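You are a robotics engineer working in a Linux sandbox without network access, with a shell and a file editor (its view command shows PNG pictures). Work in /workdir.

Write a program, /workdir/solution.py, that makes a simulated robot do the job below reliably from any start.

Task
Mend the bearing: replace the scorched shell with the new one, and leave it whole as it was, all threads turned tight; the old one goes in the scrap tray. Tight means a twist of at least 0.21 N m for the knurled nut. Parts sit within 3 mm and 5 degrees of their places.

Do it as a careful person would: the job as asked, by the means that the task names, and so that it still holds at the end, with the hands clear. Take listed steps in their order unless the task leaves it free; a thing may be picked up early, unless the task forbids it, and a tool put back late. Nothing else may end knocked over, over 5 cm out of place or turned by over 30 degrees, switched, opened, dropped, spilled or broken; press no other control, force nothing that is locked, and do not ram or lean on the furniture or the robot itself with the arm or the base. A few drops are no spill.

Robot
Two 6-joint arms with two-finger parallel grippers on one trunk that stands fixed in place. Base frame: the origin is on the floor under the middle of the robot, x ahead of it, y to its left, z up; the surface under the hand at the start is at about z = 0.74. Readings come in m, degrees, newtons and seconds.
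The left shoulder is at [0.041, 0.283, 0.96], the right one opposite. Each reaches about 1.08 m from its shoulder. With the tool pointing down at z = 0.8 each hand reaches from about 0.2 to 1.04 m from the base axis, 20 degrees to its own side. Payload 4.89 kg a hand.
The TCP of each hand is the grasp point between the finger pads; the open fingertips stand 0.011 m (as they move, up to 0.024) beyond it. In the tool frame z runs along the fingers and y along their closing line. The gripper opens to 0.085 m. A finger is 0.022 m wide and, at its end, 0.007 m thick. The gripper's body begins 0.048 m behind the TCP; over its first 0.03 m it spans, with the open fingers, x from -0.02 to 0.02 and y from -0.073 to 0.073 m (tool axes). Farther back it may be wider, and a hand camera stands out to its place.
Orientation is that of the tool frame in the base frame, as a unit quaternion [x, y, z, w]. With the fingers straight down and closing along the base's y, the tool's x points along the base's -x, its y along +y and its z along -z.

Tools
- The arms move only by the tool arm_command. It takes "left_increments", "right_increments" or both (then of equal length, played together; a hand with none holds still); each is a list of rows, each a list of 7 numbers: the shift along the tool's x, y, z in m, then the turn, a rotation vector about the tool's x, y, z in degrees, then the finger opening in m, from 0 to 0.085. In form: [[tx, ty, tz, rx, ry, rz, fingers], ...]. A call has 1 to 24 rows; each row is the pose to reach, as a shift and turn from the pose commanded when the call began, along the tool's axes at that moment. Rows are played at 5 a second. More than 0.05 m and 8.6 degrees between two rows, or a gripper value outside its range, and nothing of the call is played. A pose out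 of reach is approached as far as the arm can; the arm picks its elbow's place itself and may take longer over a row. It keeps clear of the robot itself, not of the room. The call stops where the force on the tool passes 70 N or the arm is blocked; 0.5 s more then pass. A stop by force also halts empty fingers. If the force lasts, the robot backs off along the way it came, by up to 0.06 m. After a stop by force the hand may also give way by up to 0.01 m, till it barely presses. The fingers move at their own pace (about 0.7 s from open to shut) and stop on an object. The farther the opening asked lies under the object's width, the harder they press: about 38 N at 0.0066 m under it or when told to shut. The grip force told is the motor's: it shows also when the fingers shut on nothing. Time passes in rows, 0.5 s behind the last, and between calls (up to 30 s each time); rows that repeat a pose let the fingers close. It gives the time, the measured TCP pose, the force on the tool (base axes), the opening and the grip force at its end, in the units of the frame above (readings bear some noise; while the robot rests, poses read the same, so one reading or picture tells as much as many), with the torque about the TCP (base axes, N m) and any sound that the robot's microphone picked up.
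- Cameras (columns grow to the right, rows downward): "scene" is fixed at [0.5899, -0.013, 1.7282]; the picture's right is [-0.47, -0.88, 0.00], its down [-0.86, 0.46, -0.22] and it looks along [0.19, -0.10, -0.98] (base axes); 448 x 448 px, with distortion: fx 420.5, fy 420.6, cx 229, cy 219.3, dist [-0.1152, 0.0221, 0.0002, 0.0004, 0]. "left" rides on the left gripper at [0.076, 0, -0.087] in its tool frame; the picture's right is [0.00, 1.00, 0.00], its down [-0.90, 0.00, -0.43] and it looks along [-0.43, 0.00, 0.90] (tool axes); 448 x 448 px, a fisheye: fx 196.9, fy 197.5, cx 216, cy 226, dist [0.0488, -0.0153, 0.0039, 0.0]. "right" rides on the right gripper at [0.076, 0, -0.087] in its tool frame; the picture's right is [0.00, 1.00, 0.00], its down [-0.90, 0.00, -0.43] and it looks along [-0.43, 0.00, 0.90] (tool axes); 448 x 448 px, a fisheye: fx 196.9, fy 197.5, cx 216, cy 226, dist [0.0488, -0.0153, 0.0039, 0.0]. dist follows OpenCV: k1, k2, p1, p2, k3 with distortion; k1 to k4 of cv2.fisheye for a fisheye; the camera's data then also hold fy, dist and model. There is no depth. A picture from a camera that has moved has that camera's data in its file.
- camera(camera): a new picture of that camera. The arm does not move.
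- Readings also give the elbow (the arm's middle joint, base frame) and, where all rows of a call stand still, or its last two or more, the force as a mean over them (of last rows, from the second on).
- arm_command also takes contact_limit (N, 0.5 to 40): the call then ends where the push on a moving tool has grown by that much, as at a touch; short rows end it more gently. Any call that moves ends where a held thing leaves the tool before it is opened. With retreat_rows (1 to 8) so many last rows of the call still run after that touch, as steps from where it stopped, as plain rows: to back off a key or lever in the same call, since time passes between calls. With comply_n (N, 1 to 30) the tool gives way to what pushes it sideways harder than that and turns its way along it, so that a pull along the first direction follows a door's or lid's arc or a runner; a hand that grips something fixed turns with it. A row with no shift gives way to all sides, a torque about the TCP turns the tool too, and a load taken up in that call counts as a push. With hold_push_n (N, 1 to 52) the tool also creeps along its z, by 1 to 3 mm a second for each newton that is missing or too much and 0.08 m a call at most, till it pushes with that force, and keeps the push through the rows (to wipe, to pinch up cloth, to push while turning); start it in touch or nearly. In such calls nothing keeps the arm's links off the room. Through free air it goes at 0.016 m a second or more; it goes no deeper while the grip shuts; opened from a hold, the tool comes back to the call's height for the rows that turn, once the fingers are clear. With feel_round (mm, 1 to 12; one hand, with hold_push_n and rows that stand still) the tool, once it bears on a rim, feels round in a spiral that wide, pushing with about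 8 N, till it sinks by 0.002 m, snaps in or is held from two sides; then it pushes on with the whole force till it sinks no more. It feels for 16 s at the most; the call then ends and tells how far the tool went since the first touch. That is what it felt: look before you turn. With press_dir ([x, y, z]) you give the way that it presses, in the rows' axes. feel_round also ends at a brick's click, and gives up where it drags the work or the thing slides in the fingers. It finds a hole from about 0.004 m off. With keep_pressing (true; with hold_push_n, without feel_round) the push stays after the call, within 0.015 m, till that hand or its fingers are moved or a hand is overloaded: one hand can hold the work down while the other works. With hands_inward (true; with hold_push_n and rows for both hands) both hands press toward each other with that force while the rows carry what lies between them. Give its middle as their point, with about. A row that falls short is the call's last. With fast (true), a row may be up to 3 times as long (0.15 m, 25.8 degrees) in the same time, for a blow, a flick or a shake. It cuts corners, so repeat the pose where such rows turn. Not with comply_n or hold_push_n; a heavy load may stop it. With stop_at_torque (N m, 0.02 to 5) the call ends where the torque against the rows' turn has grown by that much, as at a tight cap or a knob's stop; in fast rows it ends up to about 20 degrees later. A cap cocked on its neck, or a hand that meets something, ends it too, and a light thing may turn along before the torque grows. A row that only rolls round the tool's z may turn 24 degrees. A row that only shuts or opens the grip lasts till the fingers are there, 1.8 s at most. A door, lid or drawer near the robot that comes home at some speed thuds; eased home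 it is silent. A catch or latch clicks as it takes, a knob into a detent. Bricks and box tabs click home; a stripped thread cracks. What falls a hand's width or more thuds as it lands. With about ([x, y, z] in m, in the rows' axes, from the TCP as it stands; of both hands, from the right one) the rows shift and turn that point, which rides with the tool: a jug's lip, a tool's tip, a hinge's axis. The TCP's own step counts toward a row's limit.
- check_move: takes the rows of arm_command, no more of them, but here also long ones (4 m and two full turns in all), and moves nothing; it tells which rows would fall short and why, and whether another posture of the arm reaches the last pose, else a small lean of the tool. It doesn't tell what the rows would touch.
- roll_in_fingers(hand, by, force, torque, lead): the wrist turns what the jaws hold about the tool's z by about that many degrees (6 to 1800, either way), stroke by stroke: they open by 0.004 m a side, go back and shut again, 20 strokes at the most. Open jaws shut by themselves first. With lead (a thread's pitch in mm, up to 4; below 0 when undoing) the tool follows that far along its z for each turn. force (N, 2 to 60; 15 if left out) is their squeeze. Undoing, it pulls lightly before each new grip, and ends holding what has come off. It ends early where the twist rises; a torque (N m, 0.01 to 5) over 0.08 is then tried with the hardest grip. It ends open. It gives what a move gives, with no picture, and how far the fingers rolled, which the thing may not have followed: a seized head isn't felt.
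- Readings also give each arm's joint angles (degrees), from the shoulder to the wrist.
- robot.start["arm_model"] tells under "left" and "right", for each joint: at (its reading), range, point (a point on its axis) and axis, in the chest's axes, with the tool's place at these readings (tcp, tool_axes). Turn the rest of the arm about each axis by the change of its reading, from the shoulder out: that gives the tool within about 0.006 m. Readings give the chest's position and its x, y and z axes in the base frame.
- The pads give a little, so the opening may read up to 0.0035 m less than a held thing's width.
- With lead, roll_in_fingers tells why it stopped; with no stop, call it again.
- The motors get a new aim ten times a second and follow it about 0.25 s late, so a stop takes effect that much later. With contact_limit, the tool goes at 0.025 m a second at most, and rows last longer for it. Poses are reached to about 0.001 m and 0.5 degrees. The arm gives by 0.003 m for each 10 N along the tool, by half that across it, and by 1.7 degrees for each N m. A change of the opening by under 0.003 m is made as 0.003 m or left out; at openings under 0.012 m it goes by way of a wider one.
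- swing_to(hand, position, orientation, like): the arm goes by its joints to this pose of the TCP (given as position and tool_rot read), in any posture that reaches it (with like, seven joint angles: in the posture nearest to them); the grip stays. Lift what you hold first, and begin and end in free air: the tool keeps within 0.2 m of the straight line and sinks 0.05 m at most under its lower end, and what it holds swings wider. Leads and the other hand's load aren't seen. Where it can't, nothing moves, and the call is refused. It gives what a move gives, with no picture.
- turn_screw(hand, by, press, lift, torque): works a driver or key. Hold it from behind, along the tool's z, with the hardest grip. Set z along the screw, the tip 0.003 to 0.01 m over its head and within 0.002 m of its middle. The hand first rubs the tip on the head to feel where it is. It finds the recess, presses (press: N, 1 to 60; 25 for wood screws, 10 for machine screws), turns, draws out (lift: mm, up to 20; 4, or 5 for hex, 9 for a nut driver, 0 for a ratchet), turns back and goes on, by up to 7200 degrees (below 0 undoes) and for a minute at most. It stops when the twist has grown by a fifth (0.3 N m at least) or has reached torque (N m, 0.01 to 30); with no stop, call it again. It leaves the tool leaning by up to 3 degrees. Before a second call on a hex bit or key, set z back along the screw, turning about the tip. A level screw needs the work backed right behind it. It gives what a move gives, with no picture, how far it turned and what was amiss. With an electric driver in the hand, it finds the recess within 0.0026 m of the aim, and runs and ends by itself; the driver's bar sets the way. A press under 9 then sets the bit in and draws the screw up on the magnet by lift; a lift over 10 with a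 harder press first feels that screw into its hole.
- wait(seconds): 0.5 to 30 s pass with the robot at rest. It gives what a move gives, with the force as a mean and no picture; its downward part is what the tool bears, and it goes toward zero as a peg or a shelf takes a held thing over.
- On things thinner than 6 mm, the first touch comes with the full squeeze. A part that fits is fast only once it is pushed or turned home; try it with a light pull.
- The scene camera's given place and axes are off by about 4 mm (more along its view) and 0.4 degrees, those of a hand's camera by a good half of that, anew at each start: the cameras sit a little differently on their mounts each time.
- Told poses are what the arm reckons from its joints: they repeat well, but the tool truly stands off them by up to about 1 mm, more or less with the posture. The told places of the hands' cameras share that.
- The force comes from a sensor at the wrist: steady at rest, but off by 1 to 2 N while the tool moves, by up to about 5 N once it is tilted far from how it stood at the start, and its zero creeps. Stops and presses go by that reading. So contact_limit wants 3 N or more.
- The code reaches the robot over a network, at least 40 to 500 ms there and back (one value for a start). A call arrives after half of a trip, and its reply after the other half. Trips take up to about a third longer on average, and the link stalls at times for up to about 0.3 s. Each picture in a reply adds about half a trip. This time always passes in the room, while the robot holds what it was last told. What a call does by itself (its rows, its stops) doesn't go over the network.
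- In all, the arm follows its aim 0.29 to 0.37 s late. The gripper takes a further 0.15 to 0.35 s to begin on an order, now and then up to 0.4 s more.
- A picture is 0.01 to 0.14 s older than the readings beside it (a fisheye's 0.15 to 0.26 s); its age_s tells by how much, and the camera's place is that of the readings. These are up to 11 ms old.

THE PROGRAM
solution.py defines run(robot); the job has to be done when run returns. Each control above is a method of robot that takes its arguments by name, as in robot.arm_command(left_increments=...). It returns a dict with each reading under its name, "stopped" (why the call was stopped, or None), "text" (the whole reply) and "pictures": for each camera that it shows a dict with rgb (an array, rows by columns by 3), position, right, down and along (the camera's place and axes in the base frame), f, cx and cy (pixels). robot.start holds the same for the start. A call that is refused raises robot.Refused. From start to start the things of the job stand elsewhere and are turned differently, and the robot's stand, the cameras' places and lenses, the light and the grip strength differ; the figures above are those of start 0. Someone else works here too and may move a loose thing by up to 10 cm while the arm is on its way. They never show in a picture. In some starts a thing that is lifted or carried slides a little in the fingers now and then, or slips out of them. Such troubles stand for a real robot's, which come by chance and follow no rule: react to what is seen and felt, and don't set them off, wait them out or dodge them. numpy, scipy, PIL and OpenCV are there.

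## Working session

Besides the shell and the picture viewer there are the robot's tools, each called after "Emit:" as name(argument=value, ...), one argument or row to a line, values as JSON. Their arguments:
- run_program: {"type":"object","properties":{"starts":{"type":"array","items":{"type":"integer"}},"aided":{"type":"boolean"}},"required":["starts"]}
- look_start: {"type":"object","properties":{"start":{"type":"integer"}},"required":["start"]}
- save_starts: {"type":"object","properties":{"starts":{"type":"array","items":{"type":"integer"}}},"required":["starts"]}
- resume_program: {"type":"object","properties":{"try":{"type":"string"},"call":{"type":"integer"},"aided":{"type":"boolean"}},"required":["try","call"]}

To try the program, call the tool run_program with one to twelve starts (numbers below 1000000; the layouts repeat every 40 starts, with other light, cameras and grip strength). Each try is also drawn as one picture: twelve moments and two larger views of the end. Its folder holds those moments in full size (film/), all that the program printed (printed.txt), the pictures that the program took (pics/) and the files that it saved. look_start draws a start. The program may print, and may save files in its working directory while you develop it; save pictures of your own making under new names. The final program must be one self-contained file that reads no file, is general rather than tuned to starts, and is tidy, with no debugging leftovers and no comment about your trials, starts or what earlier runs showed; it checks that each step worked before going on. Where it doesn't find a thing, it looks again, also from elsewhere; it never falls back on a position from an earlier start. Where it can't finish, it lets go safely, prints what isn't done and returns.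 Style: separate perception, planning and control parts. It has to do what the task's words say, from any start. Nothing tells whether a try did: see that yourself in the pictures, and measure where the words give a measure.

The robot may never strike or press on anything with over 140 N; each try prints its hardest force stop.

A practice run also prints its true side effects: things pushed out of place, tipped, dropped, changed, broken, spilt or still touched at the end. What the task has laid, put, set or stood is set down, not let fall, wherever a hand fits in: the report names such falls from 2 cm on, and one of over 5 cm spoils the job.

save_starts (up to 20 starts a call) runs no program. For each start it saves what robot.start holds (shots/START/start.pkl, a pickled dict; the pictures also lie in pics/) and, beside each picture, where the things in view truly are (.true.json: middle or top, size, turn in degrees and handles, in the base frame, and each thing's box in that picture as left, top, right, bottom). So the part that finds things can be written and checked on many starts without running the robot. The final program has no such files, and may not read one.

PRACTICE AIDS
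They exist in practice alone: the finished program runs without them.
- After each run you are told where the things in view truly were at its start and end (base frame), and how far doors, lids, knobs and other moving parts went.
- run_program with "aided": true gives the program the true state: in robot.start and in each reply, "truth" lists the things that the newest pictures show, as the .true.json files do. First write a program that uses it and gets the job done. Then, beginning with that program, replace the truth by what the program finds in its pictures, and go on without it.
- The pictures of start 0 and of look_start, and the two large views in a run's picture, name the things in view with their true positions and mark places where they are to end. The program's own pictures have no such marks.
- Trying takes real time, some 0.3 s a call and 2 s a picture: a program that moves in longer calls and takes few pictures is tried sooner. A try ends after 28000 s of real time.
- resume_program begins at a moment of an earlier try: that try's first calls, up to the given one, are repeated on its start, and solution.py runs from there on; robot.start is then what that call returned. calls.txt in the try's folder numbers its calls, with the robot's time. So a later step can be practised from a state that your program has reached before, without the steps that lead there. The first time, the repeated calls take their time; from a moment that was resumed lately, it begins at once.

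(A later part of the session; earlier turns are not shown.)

View /workdir/view/a.png

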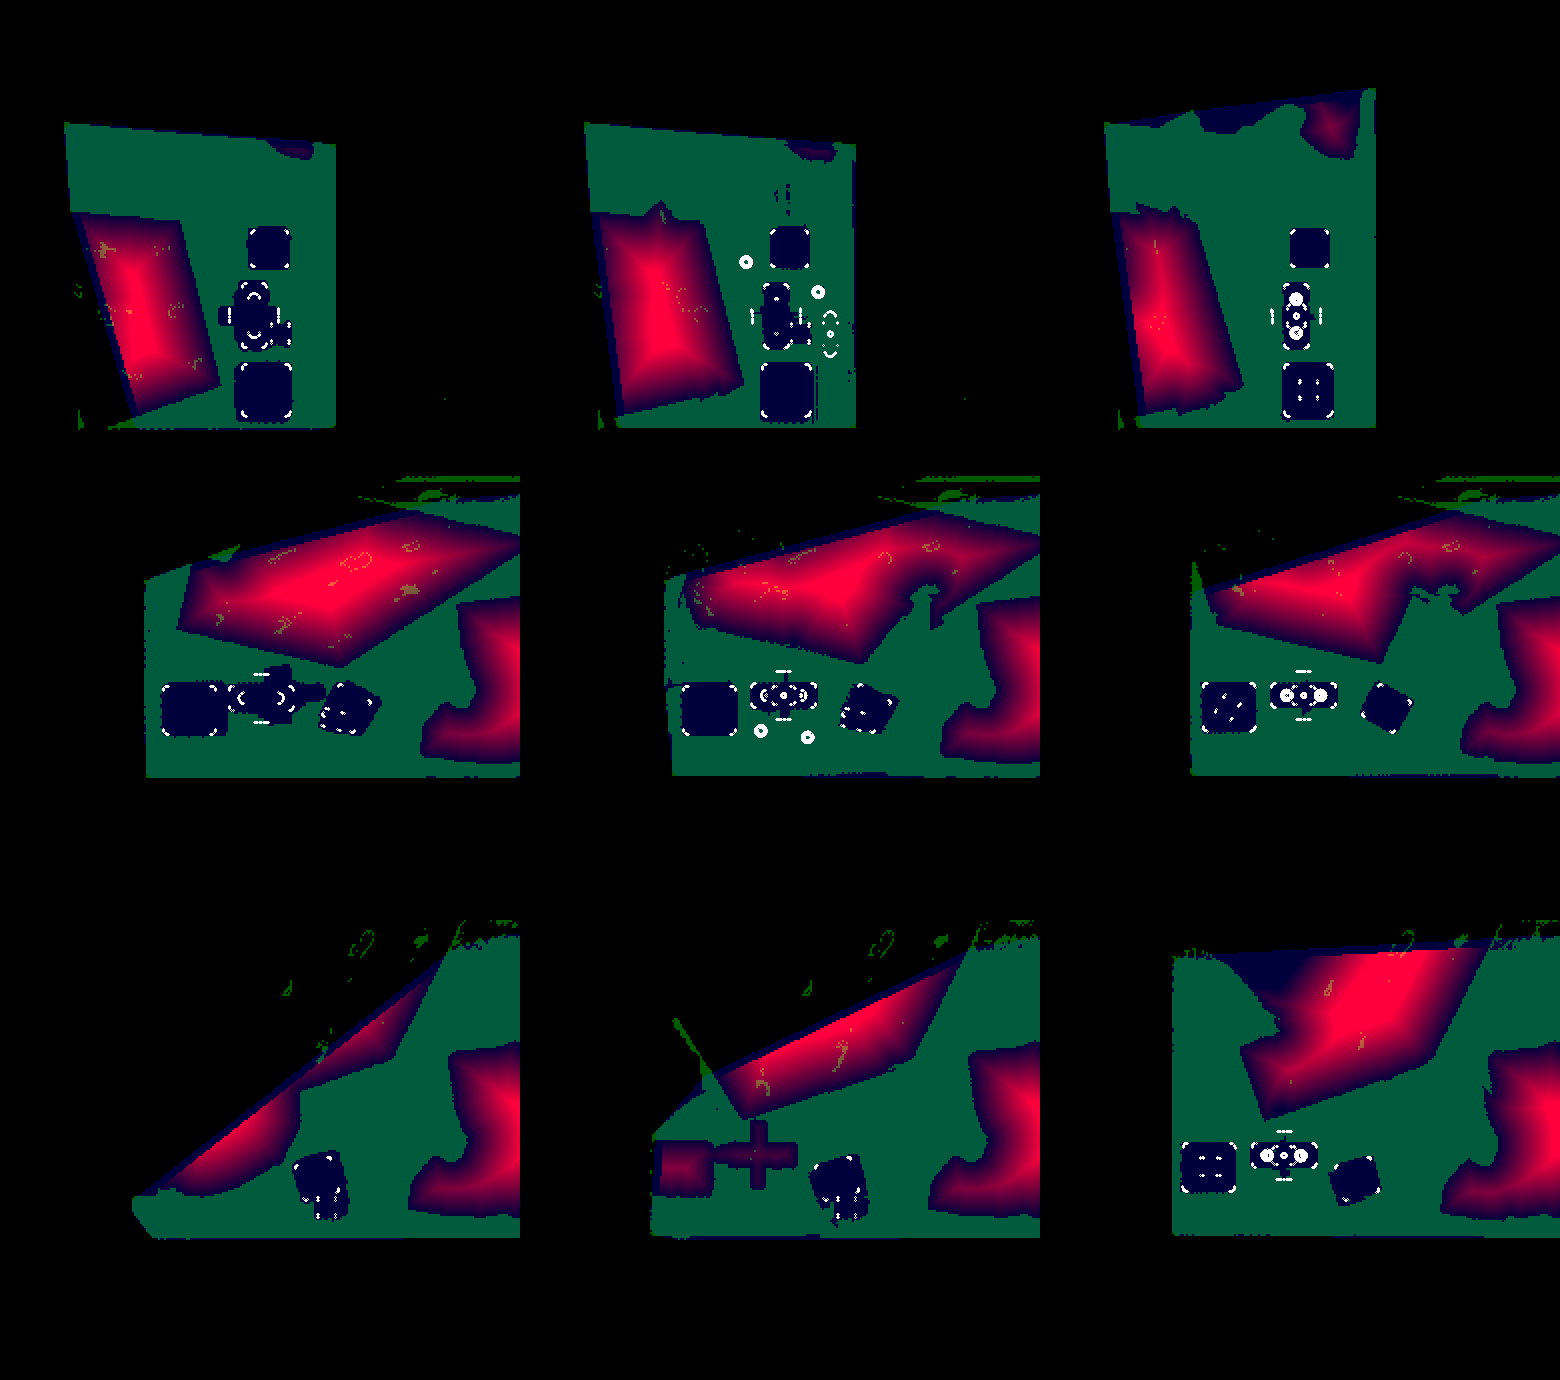

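```bash
cd /workdir; ls; wc -l src/*.py; cat dev/mk.sh; cat dev/resume.py; cat dev/resume.json
```

```text
dev
pics
runs
shots
solution.py
src
src_v1
src_v2
src_v3
src_v4
src_v5
start0
trace.txt
view
    16 src/00_head.py
   241 src/10_geom.py
   102 src/20_models.py
   110 src/25_kinds.py
   275 src/30_fit.py
   267 src/35_find.py
   324 src/40_plan.py
   332 src/50_control.py
   408 src/60_job.py
  2075 total
#!/bin/bash
cd /workdir
if [ "$1" = clean ]; then cat src/*.py > solution.py; else cat src/*.py dev/trace.py $1 > solution.py; fi
python3 -c "import time;t=time.time();import solution;print('import %.1fs'%(time.time()-t))"; python3 -m pyflakes solution.py 2>/dev/null | head; wc -l solution.py

# ---- development harness: goes on from a logged view ----
def run(robot):
    import json
    c = json.load(open('/workdir/dev/resume.json')); L = _pk.load(open('/workdir/runs/%s/log.pkl' % c['run'], 'rb'))
    rob = _Rob(robot); st = dict(_pk.load(open('/workdir/shots/%d/start.pkl' % (int(c['run'].split('start')[1]) % 40), 'rb')))
    st.update({k: v for k, v in robot.wait(seconds=0.5).items() if k != 'pictures'}); rob.start = st
    job = Job(rob); w = job.work; e = L[c['view']]
    K = {p.name: p.kind for p in w.parts}; K['bearing'] = HOUSING
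    for j, x in enumerate(L[:c['view']]):
        if j in (0, 2, 3, 4, 5) or j > c['view'] - 3:
            m = Estimate(x['mount'][0]); bl = [] if x['cam'] == 'scene' else [Body(Gripper(x['arms'][x['cam']][1]), x['arms'][x['cam']][0])]
            w.map.add(View(x['pic'], x['tint'], m, bl), [Body(K[n].shape, p) for n, p in (x if j else L[1])['places'].items() if p is not None], x['table'])
    w.table = e['table']; w.bearing.kind = HOUSING
    for p in w.parts: p.place, p.touched = e['places'][p.name], True
    job.hands.arms.sort(key=lambda a: a.hand != e['cam'])
    job.main.camera.mount = Estimate(e['mount'][0]); job.main.camera.tint = e['tint']; job.hands.arms[1].parked = True
    try:
        for name, step, arguments in job.steps()[c['step']:c['last']]:
            job.persist(step, *arguments); print('Done:', name)
        job.wind_up()
    finally: _pk.dump(_LOG, open('log.pkl', 'wb'))
{"run":"023_start25","view":23,"step":6,"last":7}
```

```bash
cd /workdir; cat src/00_head.py src/10_geom.py src/35_find.py
```

```text
"""Mend a split bearing: nuts off, cap off, swap the upper shell, cap on, nuts on and tight.

Lengths are in metres and angles in degrees unless a name says otherwise. A pose is a 4 x 4 matrix.
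The file has five parts: geometry, part models, perception, planning and control; the job follows them.
"""
from collections import namedtuple
from itertools import islice, product

import cv2
import numpy as np
from scipy import ndimage
from scipy.spatial import ConvexHull, KDTree
from scipy.spatial.transform import Rotation

MM = 0.001


# ======================================================================================================
# Geometry
# ======================================================================================================

def pose(position=(0, 0, 0), rotation=None):
    result = np.eye(4)
    result[:3, 3] = position
    if rotation is not None:
        result[:3, :3] = rotation
    return result


def shift(x=0.0, y=0.0, z=0.0):
    return pose((x, y, z))


def turn(axis, degrees):
    """A turn about 'x', 'y', 'z' or about a vector."""
    vector = np.eye(3)['xyz'.index(axis)] if isinstance(axis, str) else unit(axis)
    return pose(rotation=Rotation.from_rotvec(vector * np.radians(degrees)).as_matrix())


def small_motion(step):
    """The pose for three shifts (m) followed by a rotation vector (rad)."""
    return pose(step[:3], Rotation.from_rotvec(step[3:]).as_matrix())


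def motion_of(frame):
    """The inverse of small_motion."""
    return np.r_[frame[:3, 3], Rotation.from_matrix(frame[:3, :3]).as_rotvec()]


def inverse(frame):
    return pose(-frame[:3, :3].T @ frame[:3, 3], frame[:3, :3].T)


def carry(frame, points):
    return np.asarray(points, float) @ frame[:3, :3].T + frame[:3, 3]


def unit(vector):
    vector = np.asarray(vector, float)
    return vector / np.maximum(np.linalg.norm(vector, axis=-1, keepdims=True), 1e-12)


def wrap(degrees, period=360.0):
    return (degrees + period / 2) % period - period / 2


def lean(frame):
    """The angle between a frame's z axis and straight up."""
    return np.degrees(np.arccos(np.clip(frame[2, 2], -1, 1)))


def angle_between(first, second):
    return np.degrees(np.linalg.norm(motion_of(inverse(first) @ second)[3:]))


def roll_between(first, second):
    """The part of the turn from one pose to another that goes round their own z."""
    change = first[..., :3, :3].swapaxes(-1, -2) @ second[..., :3, :3]
    return np.degrees(np.arctan2(change[..., 1, 0] - change[..., 0, 1], change[..., 0, 0] + change[..., 1, 1]))


def distance(first, second):
    return np.linalg.norm(first[:3, 3] - second[:3, 3])


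def gap(first, second):
    """The distance between points, seen from above."""
    return np.linalg.norm(np.subtract(first, second)[..., :2], axis=-1)


def lifted(frame, height):
    return shift(z=height) @ frame


def at_height(frame, height):
    return lifted(frame, height - frame[2, 3])


def distances_to_line(points, start, end):
    """How far points lie from the line between two others, seen from above."""
    offsets, line = points[:, :2] - start[:2], end[:2] - start[:2]
    shares = np.clip(offsets @ line / max(line @ line, 1e-12), 0, 1)
    return np.linalg.norm(offsets - shares[:, None] * line, axis=1)


def box_clearance(boxes, points):
    """The least distance from any of the boxes (n x 3 x 2) to any of the points; below zero inside a box."""
    beyond = np.maximum(boxes[:, :, 0] - points[:, None], points[:, None] - boxes[:, :, 1])
    distances = np.linalg.norm(np.maximum(beyond, 0), axis=2) + np.minimum(beyond.max(2, initial=-1), 0)
    return distances.min(initial=1.0)


def convex_hull(points):
    return points[ConvexHull(points).vertices]


def circle(radius, centre=(0, 0), start=0, end=360, sides=24):
    """Corners of a round outline or of an arc of it, anticlockwise if end > start."""
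    whole = abs(end - start) == 360
    count = sides if whole else max(2, round(sides * abs(end - start) / 360)) + 1
    angles = np.radians(np.linspace(start, end, count, endpoint=not whole))
    return [(centre[0] + radius * np.cos(a), centre[1] + radius * np.sin(a)) for a in angles]


def rounded_box(half_x, half_y, radius=0.0):
    if not radius:
        return [(half_x, half_y), (-half_x, half_y), (-half_x, -half_y), (half_x, -half_y)]
    signs = ((1, 1), (-1, 1), (-1, -1), (1, -1))
    return [corner for k, (sx, sy) in enumerate(signs)
            for corner in circle(radius, (sx * (half_x - radius), sy * (half_y - radius)), 90 * k, 90 * k + 90, 16)]


class Prism:
    """An outline (mm; anticlockwise, holes clockwise) drawn out along z, or an x-z outline along y."""

    def __init__(self, loops, low, high, colour, along='z'):
        self.loops = [np.array(loop, float) * MM for loop in loops]
        self.colour = colour
        self.axes = np.eye(3) if along == 'z' else np.array([[1.0, 0, 0], [0, 0, -1], [0, 1, 0]])
        self.low, self.high = (low * MM, high * MM) if along == 'z' else (-high * MM, -low * MM)
        self.starts = np.vstack(self.loops)
        self.sides = np.vstack([np.roll(loop, -1, 0) - loop for loop in self.loops])
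        box_low, box_high = np.r_[self.starts.min(0), self.low], np.r_[self.starts.max(0), self.high]
        self.middle, self.radius = (box_low + box_high) / 2, np.linalg.norm(box_high - box_low) / 2
        self.corners = np.array([(*(start + share * side), level) for start, side in zip(self.starts, self.sides)
                                 for share in (0, 0.5) for level in (self.low, self.high)]) @ self.axes.T

    def _in_outline(self, points):
        rise = points[:, 1, None] - self.starts[:, 1]
        crosses = (rise >= 0) != (rise >= self.sides[:, 1])
        slope = self.sides[:, 0] / np.where(np.abs(self.sides[:, 1]) < 1e-12, 1e-12, self.sides[:, 1])
        return (crosses & (points[:, 0, None] < self.starts[:, 0] + rise * slope)).sum(1) % 2 == 1

    def contains(self, points):
        local = points @ self.axes
        inside = (local[:, 2] > self.low) & (local[:, 2] < self.high)
        inside[inside] = self._in_outline(local[inside])
        return inside

    def first_hit(self, eye, directions):
        """How far each unit ray from the eye goes before it meets the prism."""
        eye, directions = eye @ self.axes, directions @ self.axes
        result = np.full(len(directions), np.inf)
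        near = np.linalg.norm(np.cross(directions, self.middle - eye), axis=1) < self.radius
        rays = directions[near]
        reach = np.full(len(rays), np.inf)
        with np.errstate(divide='ignore', invalid='ignore'):
            for level in (self.low, self.high):
                t = np.nan_to_num((level - eye[2]) / rays[:, 2], nan=-1, posinf=-1, neginf=-1)
                reach = np.where((t > 0) & self._in_outline(eye[:2] + t[:, None] * rays[:, :2]),
                                 np.minimum(reach, t), reach)
            offset = self.starts - eye[:2]
            cross = rays[:, 0, None] * self.sides[:, 1] - rays[:, 1, None] * self.sides[:, 0]
            t = (offset[:, 0] * self.sides[:, 1] - offset[:, 1] * self.sides[:, 0]) / cross
            share = (offset[:, 0] * rays[:, 1, None] - offset[:, 1] * rays[:, 0, None]) / cross
            level = eye[2] + t * rays[:, 2, None]
            wall = (t > 0) & (share >= 0) & (share <= 1) & (level > self.low) & (level < self.high)
        result[near] = np.minimum(reach, np.where(wall, t, np.inf).min(1, initial=np.inf))
        return result

    def edges(self, spacing):
        """Rows of: a point on an edge, its direction, the two faces' normals, and whether it is a crease."""
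        rows, up = [], np.array([0, 0, 1.0])
        for loop in self.loops:
            sides = np.c_[np.roll(loop, -1, 0) - loop, np.zeros(len(loop))]
            normals = np.cross(unit(sides), up)
            for k, (corner, side, normal) in enumerate(zip(loop, sides, normals)):
                for share in _spread(np.linalg.norm(side), spacing):
                    for level, face in ((self.low, -up), (self.high, up)):
                        rows.append([np.r_[corner, level] + share * side, unit(side), normal, face, [1, 0, 0]])
                crease = normal @ normals[k - 1] < 0.85
                for share in _spread(self.high - self.low, spacing):
                    point = np.r_[corner, self.low + share * (self.high - self.low)]
                    rows.append([point, up, normal, normals[k - 1], [crease, 0, 0]])
        rows = np.array(rows, float)
        return np.c_[(rows[:, :4] @ self.axes.T).reshape(-1, 12), rows[:, 4, 0]]

    def surface(self, spacing):
        """Rows of: a point on the surface and its normal."""
        low, high = self.starts.min(0), self.starts.max(0)
        grid = np.array([(low[0] + a * (high[0] - low[0]), low[1] + b * (high[1] - low[1]))
                         for a in _spread(high[0] - low[0], spacing) for b in _spread(high[1] - low[1], spacing)])
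        rows = [[(*point, level), (0, 0, face)] for point in grid[self._in_outline(grid)]
                for level, face in ((self.low, -1), (self.high, 1))]
        lengths = np.linalg.norm(self.sides, axis=1)
        ends = np.cumsum(lengths)
        for way in _spread(ends[-1], spacing) * ends[-1]:
            k = np.searchsorted(ends, way)
            side = self.sides[k] / lengths[k]
            point = self.starts[k] + side * (way - ends[k] + lengths[k])
            rows += [[(*point, self.low + share * (self.high - self.low)), (side[1], -side[0], 0)]
                     for share in _spread(self.high - self.low, spacing)]
        return (np.array(rows, float) @ self.axes.T).reshape(-1, 6)


def _spread(length, spacing):
    count = max(1, round(length / spacing))
    return (np.arange(count) + 0.5) / count


class Shape:
    """A rigid thing made of prisms, with sample points on its edges and on its faces."""

    def __init__(self, prisms, spacing=2 * MM):
        self.prisms = prisms
        edges = np.vstack([prism.edges(spacing) for prism in prisms])
        self.edges = edges[self._stands_out(edges)]
        faces = [prism.surface(2 * spacing) for prism in prisms]
        colours = np.concatenate([[prism.colour] * len(rows) for prism, rows in zip(prisms, faces)])
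        faces = np.vstack(faces)
        outside = ~self.contains(faces[:, :3] + 0.2 * MM * faces[:, 3:])
        self.points, self.normals, self.colours = faces[outside, :3], faces[outside, 3:], colours[outside]
        self.outline = self.edges[:, :3]
        self.samples = np.vstack([self.outline, self.points])
        self.hull = convex_hull(self.outline)
        self.middle = (self.outline.min(0) + self.outline.max(0)) / 2
        self.radius = np.linalg.norm(self.outline - self.middle, axis=1).max()

    def _stands_out(self, edges):
        """Leaves out edges that are buried in the shape or lie in one of its flat faces."""
        first = edges[:, 6:9]
        second = np.cross(edges[:, 3:6], first)
        angles = np.radians(np.arange(12) * 30 + 14)
        filled = sum(self.contains(edges[:, :3] + 0.3 * MM * (np.cos(a) * first + np.sin(a) * second)).astype(int)
                     for a in angles)
        return (filled < 12) & ((filled != 6) | (edges[:, 12] == 0))

    def contains(self, points):
        return np.any([prism.contains(points) for prism in self.prisms], axis=0)

    def first_hit(self, place, eye, directions):
        local_eye, local_directions = carry(inverse(place), eye), directions @ place[:3, :3]
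        return np.min([prism.first_hit(local_eye, local_directions) for prism in self.prisms], axis=0)

    def lowest(self, place):
        return carry(place, self.hull)[:, 2].min()



# ======================================================================================================
# Perception: finding things, and the bare parts of the table
# ======================================================================================================

Sighting = namedtuple('Sighting', 'place score freedom', defaults=[None])
Sighting.__doc__ = 'A pose, how well the pictures bear it out, and the freedom (mm, degrees) that its fit had.'
Patch = namedtuple('Patch', 'centre extents on_table')
Patch.__doc__ = 'A patch of one colour: its middle pixel, how far it extends in each direction, and its surroundings.'
DIRECTIONS = np.array(circle(1.0, sides=16))
LEVEL_FREEDOM, FULL_FREEDOM, SEAT_FREEDOM = ((8, 8, 0), (0, 0, 15)), (8, 15), ((0.7, 0.7, 3), 1)
BOARD_HEIGHT = 14 * MM
NUT_FLIP = shift(z=NUT_HEIGHT) @ turn('x', 180)


def unexplained_colour(view, kind, known, scale):
    """A mask of where a kind's colour shows outside the known bodies, without specks and small holes."""
    mask = view.masks[kind.colour] & ~view.hidden & ~view.silhouette(known, kind.colour)
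    mask = cv2.morphologyEx(mask.astype(np.uint8), cv2.MORPH_OPEN, disc(max(1, 2.2 * MM * scale)))
    mask = cv2.morphologyEx(mask, cv2.MORPH_CLOSE, disc(0.07 * kind.shape.radius * scale))
    gaps = ndimage.label(mask == 0)[0]
    return mask | (np.bincount(gaps.ravel()) < (16 * MM * scale) ** 2)[gaps]


def cores(view, kind, mask, scale):
    """Yields masks of the cores of things, each with the margin (pixels) that it lacks. Slimming frees a thing
    that touches something of its own colour; a nut also shows by its dark hole."""
    for slimming in np.round(np.array([0, 5, 9]) * MM * scale):
        yield cv2.erode(mask, disc(slimming)), slimming
    if kind is NUT:
        grey = view.image.mean(2)
        holes = grey < 0.55 * cv2.morphologyEx(grey, cv2.MORPH_CLOSE, disc(6 * MM * scale))
        yield cv2.erode(mask, disc(6 * MM * scale)) & holes, np.round(11 * MM * scale)


def find_patches(view, kind, known, table):
    """Patches of a kind's colour and about its size, which none of the known bodies accounts for."""
    scale = view.focal[0] / max(view.eye[2] - table, 0.1)
    mask, explained = unexplained_colour(view, kind, known, scale), view.hidden | view.silhouette(known)
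    patches = []
    for core, margin in cores(view, kind, mask, scale):
        for contour in cv2.findContours(core, cv2.RETR_LIST, cv2.CHAIN_APPROX_SIMPLE)[0]:
            centre, radius = cv2.minEnclosingCircle(contour)
            expected = kind.shape.radius * view.scale(view.on_level(centre, table)[0])
            if cv2.contourArea(contour, True) <= 0 and 0.35 * expected < radius + margin < 1.7 * expected:
                inside = cv2.dilate(cv2.fillConvexPoly(np.zeros_like(mask), cv2.convexHull(contour), 1), disc(margin))
                ring = (cv2.dilate(inside, disc(3 + 0.15 * expected)) > cv2.dilate(inside, disc(2))) & ~explained
                on_table = ((view.masks['table'] | view.masks['wood'])[ring].sum() + 10) / (ring.sum() + 10)
                patches.append(Patch(np.array(centre), (contour[:, 0] @ DIRECTIONS.T).max(0) + margin + 0.5, on_table))
                mask[inside > 0] = 0
    return patches


def match_outline(view, kind, patch, ways, levels):
    """Poses, each a way of lying on one of the levels, ranked by how well their outline matches a patch's."""
    ways = np.array([lifted(way, level) for level in levels for way in ways])
    middles = ways[:, :3, :3] @ kind.shape.middle + ways[:, :3, 3]
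    hulls = (kind.hull - kind.shape.middle) @ ways[:, :3, :3].transpose(0, 2, 1)
    pixels = np.tile(patch.centre, (len(ways), 1))
    for _ in range(2):
        centres = view.on_level(pixels, middles[:, 2])
        outlines = view.project((hulls + centres[:, None]).reshape(-1, 3)).reshape(len(ways), -1, 2)
        gaps = patch.extents - (outlines @ DIRECTIONS.T).max(1)
        steps = gaps @ DIRECTIONS * 2 / len(DIRECTIONS)
        pixels = pixels + steps
    misfits = np.abs(gaps - steps @ DIRECTIONS.T).mean(1) / patch.extents.mean()
    ways[:, :3, 3] += view.on_level(pixels, middles[:, 2]) - middles
    return [Sighting(ways[k], max(0.0, 1 - 3 * misfits[k])) for k in np.argsort(misfits)]


def varied(kind, guesses, count):
    """The first few guesses that differ from one another."""
    chosen = []
    for guess in guesses:
        if not any(kind.alike(guess.place, other.place) for other in chosen):
            chosen.append(guess)
        if len(chosen) == count:
            break
    return chosen


def ways_of_resting(kind, rest):
    """Poses on z = 0 in one of a kind's rests, turned every way."""
    return [turn('z', angle) @ rest for angle in range(0, kind.period if abs(rest[2, 2]) > 0.99 else 360, 15)]


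def ways_of_leaning(kind, tilts, step):
    """Poses on z = 0 that are tilted by these angles, towards any side and turned in steps about their own z."""
    return [kind.grounded(turn('z', towards) @ turn('y', tilt) @ turn('z', own))
            for tilt, towards, own in product(tilts, range(0, 360, 30), range(0, kind.period, step))]


def colour_agreement(view, kind, place, known):
    """The share of a thing's visible upper faces that has their colours in the picture; bronze may glare."""
    shape = kind.shape
    normals = shape.normals @ place[:3, :3].T
    points = carry(place, shape.points) + 0.3 * MM * normals
    seen = (normals[:, 2] > 0.3) & ((unit(view.eye - points) * normals).sum(1) > 0.2)
    seen[seen] = view.sees(points[seen], [Body(shape, place), *known])
    masks = {**view.masks, 'bronze': view.masks['bronze'] | view.glare}
    groups = [(colour, points[seen & (shape.colours == colour)]) for colour in masks]
    return np.mean([view.shows(masks[colour], group).sum() / max(len(group), 8) for colour, group in groups
                    if colour == kind.colour or len(group) > 0.2 * seen.sum()])


def refine(kind, place, views, known, freedom, reaches=FINE_REACHES, pivot=None):
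    """Fits a pose to pictures, with this freedom along and about the axes of a pivot (else of its middle).
    The score tells how well the pictures' edges and colours bear the pose out."""
    pivot = pose(carry(place, kind.shape.middle)) if pivot is None else pivot
    body = Body(kind.shape, Estimate(pivot, *freedom), inverse(pivot) @ place)
    for view in views:
        view.mount.restart()
    edges = fit_edges(views, [body], reaches, known)
    colour = np.mean([colour_agreement(view, kind, body.place, known) for view in views])
    return Sighting(body.place, edges * min(1.0, 0.3 + colour), freedom)


def plausibility(kind, place, view, known, table):
    """Near 1 for a pose in the open; less if it sinks into the table or into known things, or hides behind them."""
    shape = kind.shape
    points = carry(place, shape.points - 1.5 * MM * shape.normals)[::1 + len(shape.points) // 200]
    ranges = np.linalg.norm(points - view.eye, axis=1)
    buried, hidden = np.zeros((2, len(points)), bool)
    for body in known:
        buried |= body.shape.contains(carry(inverse(body.place), points))
        hidden |= body.shape.first_hit(body.place, view.eye, unit(points - view.eye)) < ranges
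    sunk = max(0.0, table - shape.lowest(place) - 2 * MM)
    return np.exp(-sunk / (15 * MM) - max(0.0, buried.mean() - 0.05) / 0.15) * min(1.0, 1.4 - hidden.mean())


def touches(kind, place, known):
    """Whether a thing at this place has one of the known bodies to lean on."""
    own = KDTree(carry(place, kind.shape.outline))
    return any(own.query(carry(body.place, body.shape.points), distance_upper_bound=5 * MM)[0].min() < np.inf
               for body in known)


def judge(kind, place, views, known, table, freedom):
    """Refines the pose of a thing at rest, and weighs its score by how likely a thing is to lie like that."""
    reaches = FINE_REACHES if kind.grasps else WIDE_REACHES
    place, score, _ = refine(kind, place, views, known, freedom, reaches)
    if kind is NUT and lean(place) > 170:
        # An upturned nut's collar is steel on steel: even a faint one tells it from an upright nut.
        upright = refine(kind, place @ NUT_FLIP, views, known, freedom).score
        score = max(score, 1.05 * upright) if score > 0.76 * upright else score
    if freedom is FULL_FREEDOM or kind.shape.lowest(place) > table + 3 * MM:
        score *= (0.93 if freedom is FULL_FREEDOM else 1.0) if touches(kind, place, known) else 0.75
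    return Sighting(place, score * plausibility(kind, place, views[-1], known, table), freedom)


def best_first(sightings):
    return sorted(sightings, key=lambda sighting: -sighting.score)


def rough_sightings(view, kind, known, table):
    """Where things of a kind seem to stand in a wide view, the likeliest first."""
    sightings = []
    for patch in find_patches(view, kind, known, table):
        best = match_outline(view, kind, patch, ways_of_resting(kind, kind.rests[0]), [table])[0]
        steepness = -unit(best.place[:3, 3] - view.eye)[2]
        if patch.on_table > 0.3 and steepness > 0.35:
            colour = colour_agreement(view, kind, best.place, known)
            sightings.append(Sighting(best.place, (0.2 + best.score) * (0.2 + colour) * min(1.0, 0.3 + patch.on_table)))
    return best_first(sightings)


def levels_under(view, patch, known, table):
    """The heights on which a loose thing that shows as this patch may lie."""
    ray = view.rays(patch.centre)
    reach = min([body.shape.first_hit(body.place, view.eye, ray)[0] for body in known], default=np.inf)
    behind = max(table, view.eye[2] + ray[0, 2] * reach)
    return [behind] + [level for level in (table, table + BOARD_HEIGHT) if abs(level - behind) > 6 * MM]


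def find_poses(kind, view, known, table, near, radius):
    """Poses, however they lie, for a thing that shows close to a point; the best first."""
    def off(patch):
        return min(gap(view.on_level(patch.centre, level)[0], near) for level in (table, near[2]))

    least_on_table = 0.45 if kind is NUT else 0.2
    patches = sorted(find_patches(view, kind, known, table), key=off)
    patches = [patch for patch in patches if patch.on_table > least_on_table and off(patch) < radius][:4]

    def fits(ways, count, resting):
        for patch in patches:
            under = levels_under(view, patch, known, table) if kind.grasps else [table]
            for guess in varied(kind, match_outline(view, kind, patch, ways, under), count):
                level = resting and kind.shape.lowest(guess.place) < table + BOARD_HEIGHT + MM
                yield judge(kind, guess.place, [view], known, table, LEVEL_FREEDOM if level else FULL_FREEDOM)

    sightings = [fit for rest in kind.rests for fit in fits(ways_of_resting(kind, rest), 8 if kind.grasps else 3, True)]
    if kind.grasps and all(sighting.score < kind.clear_score for sighting in sightings):
        sightings += fits(ways_of_leaning(kind, [20], 15), 12, False)
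        sightings += fits(ways_of_leaning(kind, [45, 75, 105, 135, 160], 30), 20, False)
    return best_first(sightings)


def fit_held(kind, tool, place, view, known):
    """Fits a thing between the fingers: first as it was gripped, then as it may have slid or turned there.
    The more a pose is turned, the better the picture has to bear it out."""
    pads, spin = tool @ shift(z=15 * MM), 3.0 if kind is CAP else 0.5
    firm, loose = ((1.5, 0.3, 0.7), (0.3, 0.5, spin)), ((4, 0.3, 4), (1.5, 10, 2 * spin))
    gripped = refine(kind, place, [view], known, firm, FINE_REACHES, pads)
    if gripped.score > kind.clear_score:
        return gripped
    slides = [pads @ shift(x, 0, z) @ turn('y', angle) @ inverse(pads)
              for x, z, angle in product((0, -4 * MM, 4 * MM), (0, 5 * MM), (0, -12, 12))]
    others = [refine(kind, slide @ place, [view], known, loose, (6, 4, 3, 2, 1.5), pads) for slide in slides]
    others = [other._replace(score=other.score - angle_between(place, other.place) / 100) for other in others
              if distance(pads, other.place @ inverse(place) @ pads) < 11 * MM]
    if kind is NUT:
        others.append(refine(kind, place @ NUT_FLIP, [view], known, firm, pivot=pads))
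    return best_first([gripped, *(other._replace(score=other.score - 0.04) for other in others)])[0]


class TableMap:
    """Which parts of the table have been seen bare, and what unknown things may stand on the rest."""

    CELL = 5 * MM
    CORNER = np.array([0.0, -0.9])
    SLOPE, TALLEST, NEARBY = 2.0, 0.28, 0.08

    def __init__(self):
        self.evidence = np.zeros((280, 360))
        self.centres = self.CORNER + self.CELL * (np.indices(self.evidence.shape).reshape(2, -1).T + 0.5)
        self.clutter = self.clutter_nearby = self.inland = np.zeros(self.evidence.shape)

    def add(self, view, known, table):
        """Weighs a picture in; near views count for more than far ones, and new ones for more than old."""
        points = np.c_[self.centres, np.full(len(self.centres), table)]
        offsets = points - view.eye
        distances = np.linalg.norm(offsets, axis=1)
        in_view = (-offsets[:, 2] > 0.45 * distances) & view.shows(~view.hidden, points)
        explained = in_view & view.shows(view.silhouette(known, None, 3), points)
        self.evidence.ravel()[explained] = np.maximum(self.evidence.ravel()[explained], 0)
        seen = in_view & ~explained
        votes = np.where(view.shows(view.masks['table'], points[seen]), 1, -1) * (view.focal[0] / distances[seen]) ** 2
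        old = self.evidence.ravel()[seen]
        self.evidence.ravel()[seen] = old * (1 - 0.6 * np.minimum(1, np.abs(votes) / (np.abs(old) + 1))) + votes
        bare = cv2.morphologyEx((self.evidence > 0).astype(np.uint8), cv2.MORPH_OPEN, disc(3))
        pieces = ndimage.label(cv2.dilate(bare | self.footprints(known), disc(4)))[0] * bare
        if pieces.any():
            largest = bare * (pieces == 1 + np.bincount(pieces.ravel())[1:].argmax())
            top = cv2.fillConvexPoly(np.zeros_like(bare), cv2.convexHull(cv2.findNonZero(largest)), 1)
            self.inland = self.CELL * ndimage.distance_transform_edt(top)
            covered = ndimage.binary_fill_holes(self.evidence < 0) & (largest == 0) & (self.evidence != 0)
            covered = cv2.morphologyEx(covered.astype(np.uint8), cv2.MORPH_OPEN, disc(2))
            depth = self.CELL * ndimage.distance_transform_edt(covered)
            self.clutter = np.minimum(self.SLOPE * depth, self.TALLEST) * (self.inland > 0.02)
            self.clutter_nearby = cv2.dilate(self.clutter.astype(np.float32), disc(self.NEARBY / self.CELL))

    def at(self, layer, points):
        cells = np.clip(((points[..., :2] - self.CORNER) / self.CELL).astype(int), 0, np.array(layer.shape) - 1)
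        return layer[cells[..., 0], cells[..., 1]]

    def footprints(self, bodies):
        mask = np.zeros(self.evidence.shape, np.uint8)
        for body in bodies:
            cells = (carry(body.place, body.shape.hull)[:, 1::-1] - self.CORNER[::-1]) / self.CELL
            cv2.fillConvexPoly(mask, cv2.convexHull(cells.astype(np.int32)), 1)
        return mask

    def room(self, bodies):
        """For each cell, how far it lies from the bodies and from all that is not bare table."""
        taken = cv2.morphologyEx((self.evidence <= 0).astype(np.uint8), cv2.MORPH_OPEN, np.ones((2, 2), np.uint8))
        return self.CELL * ndimage.distance_transform_edt(((taken | self.footprints(bodies)) == 0) & (self.inland > 0))
```

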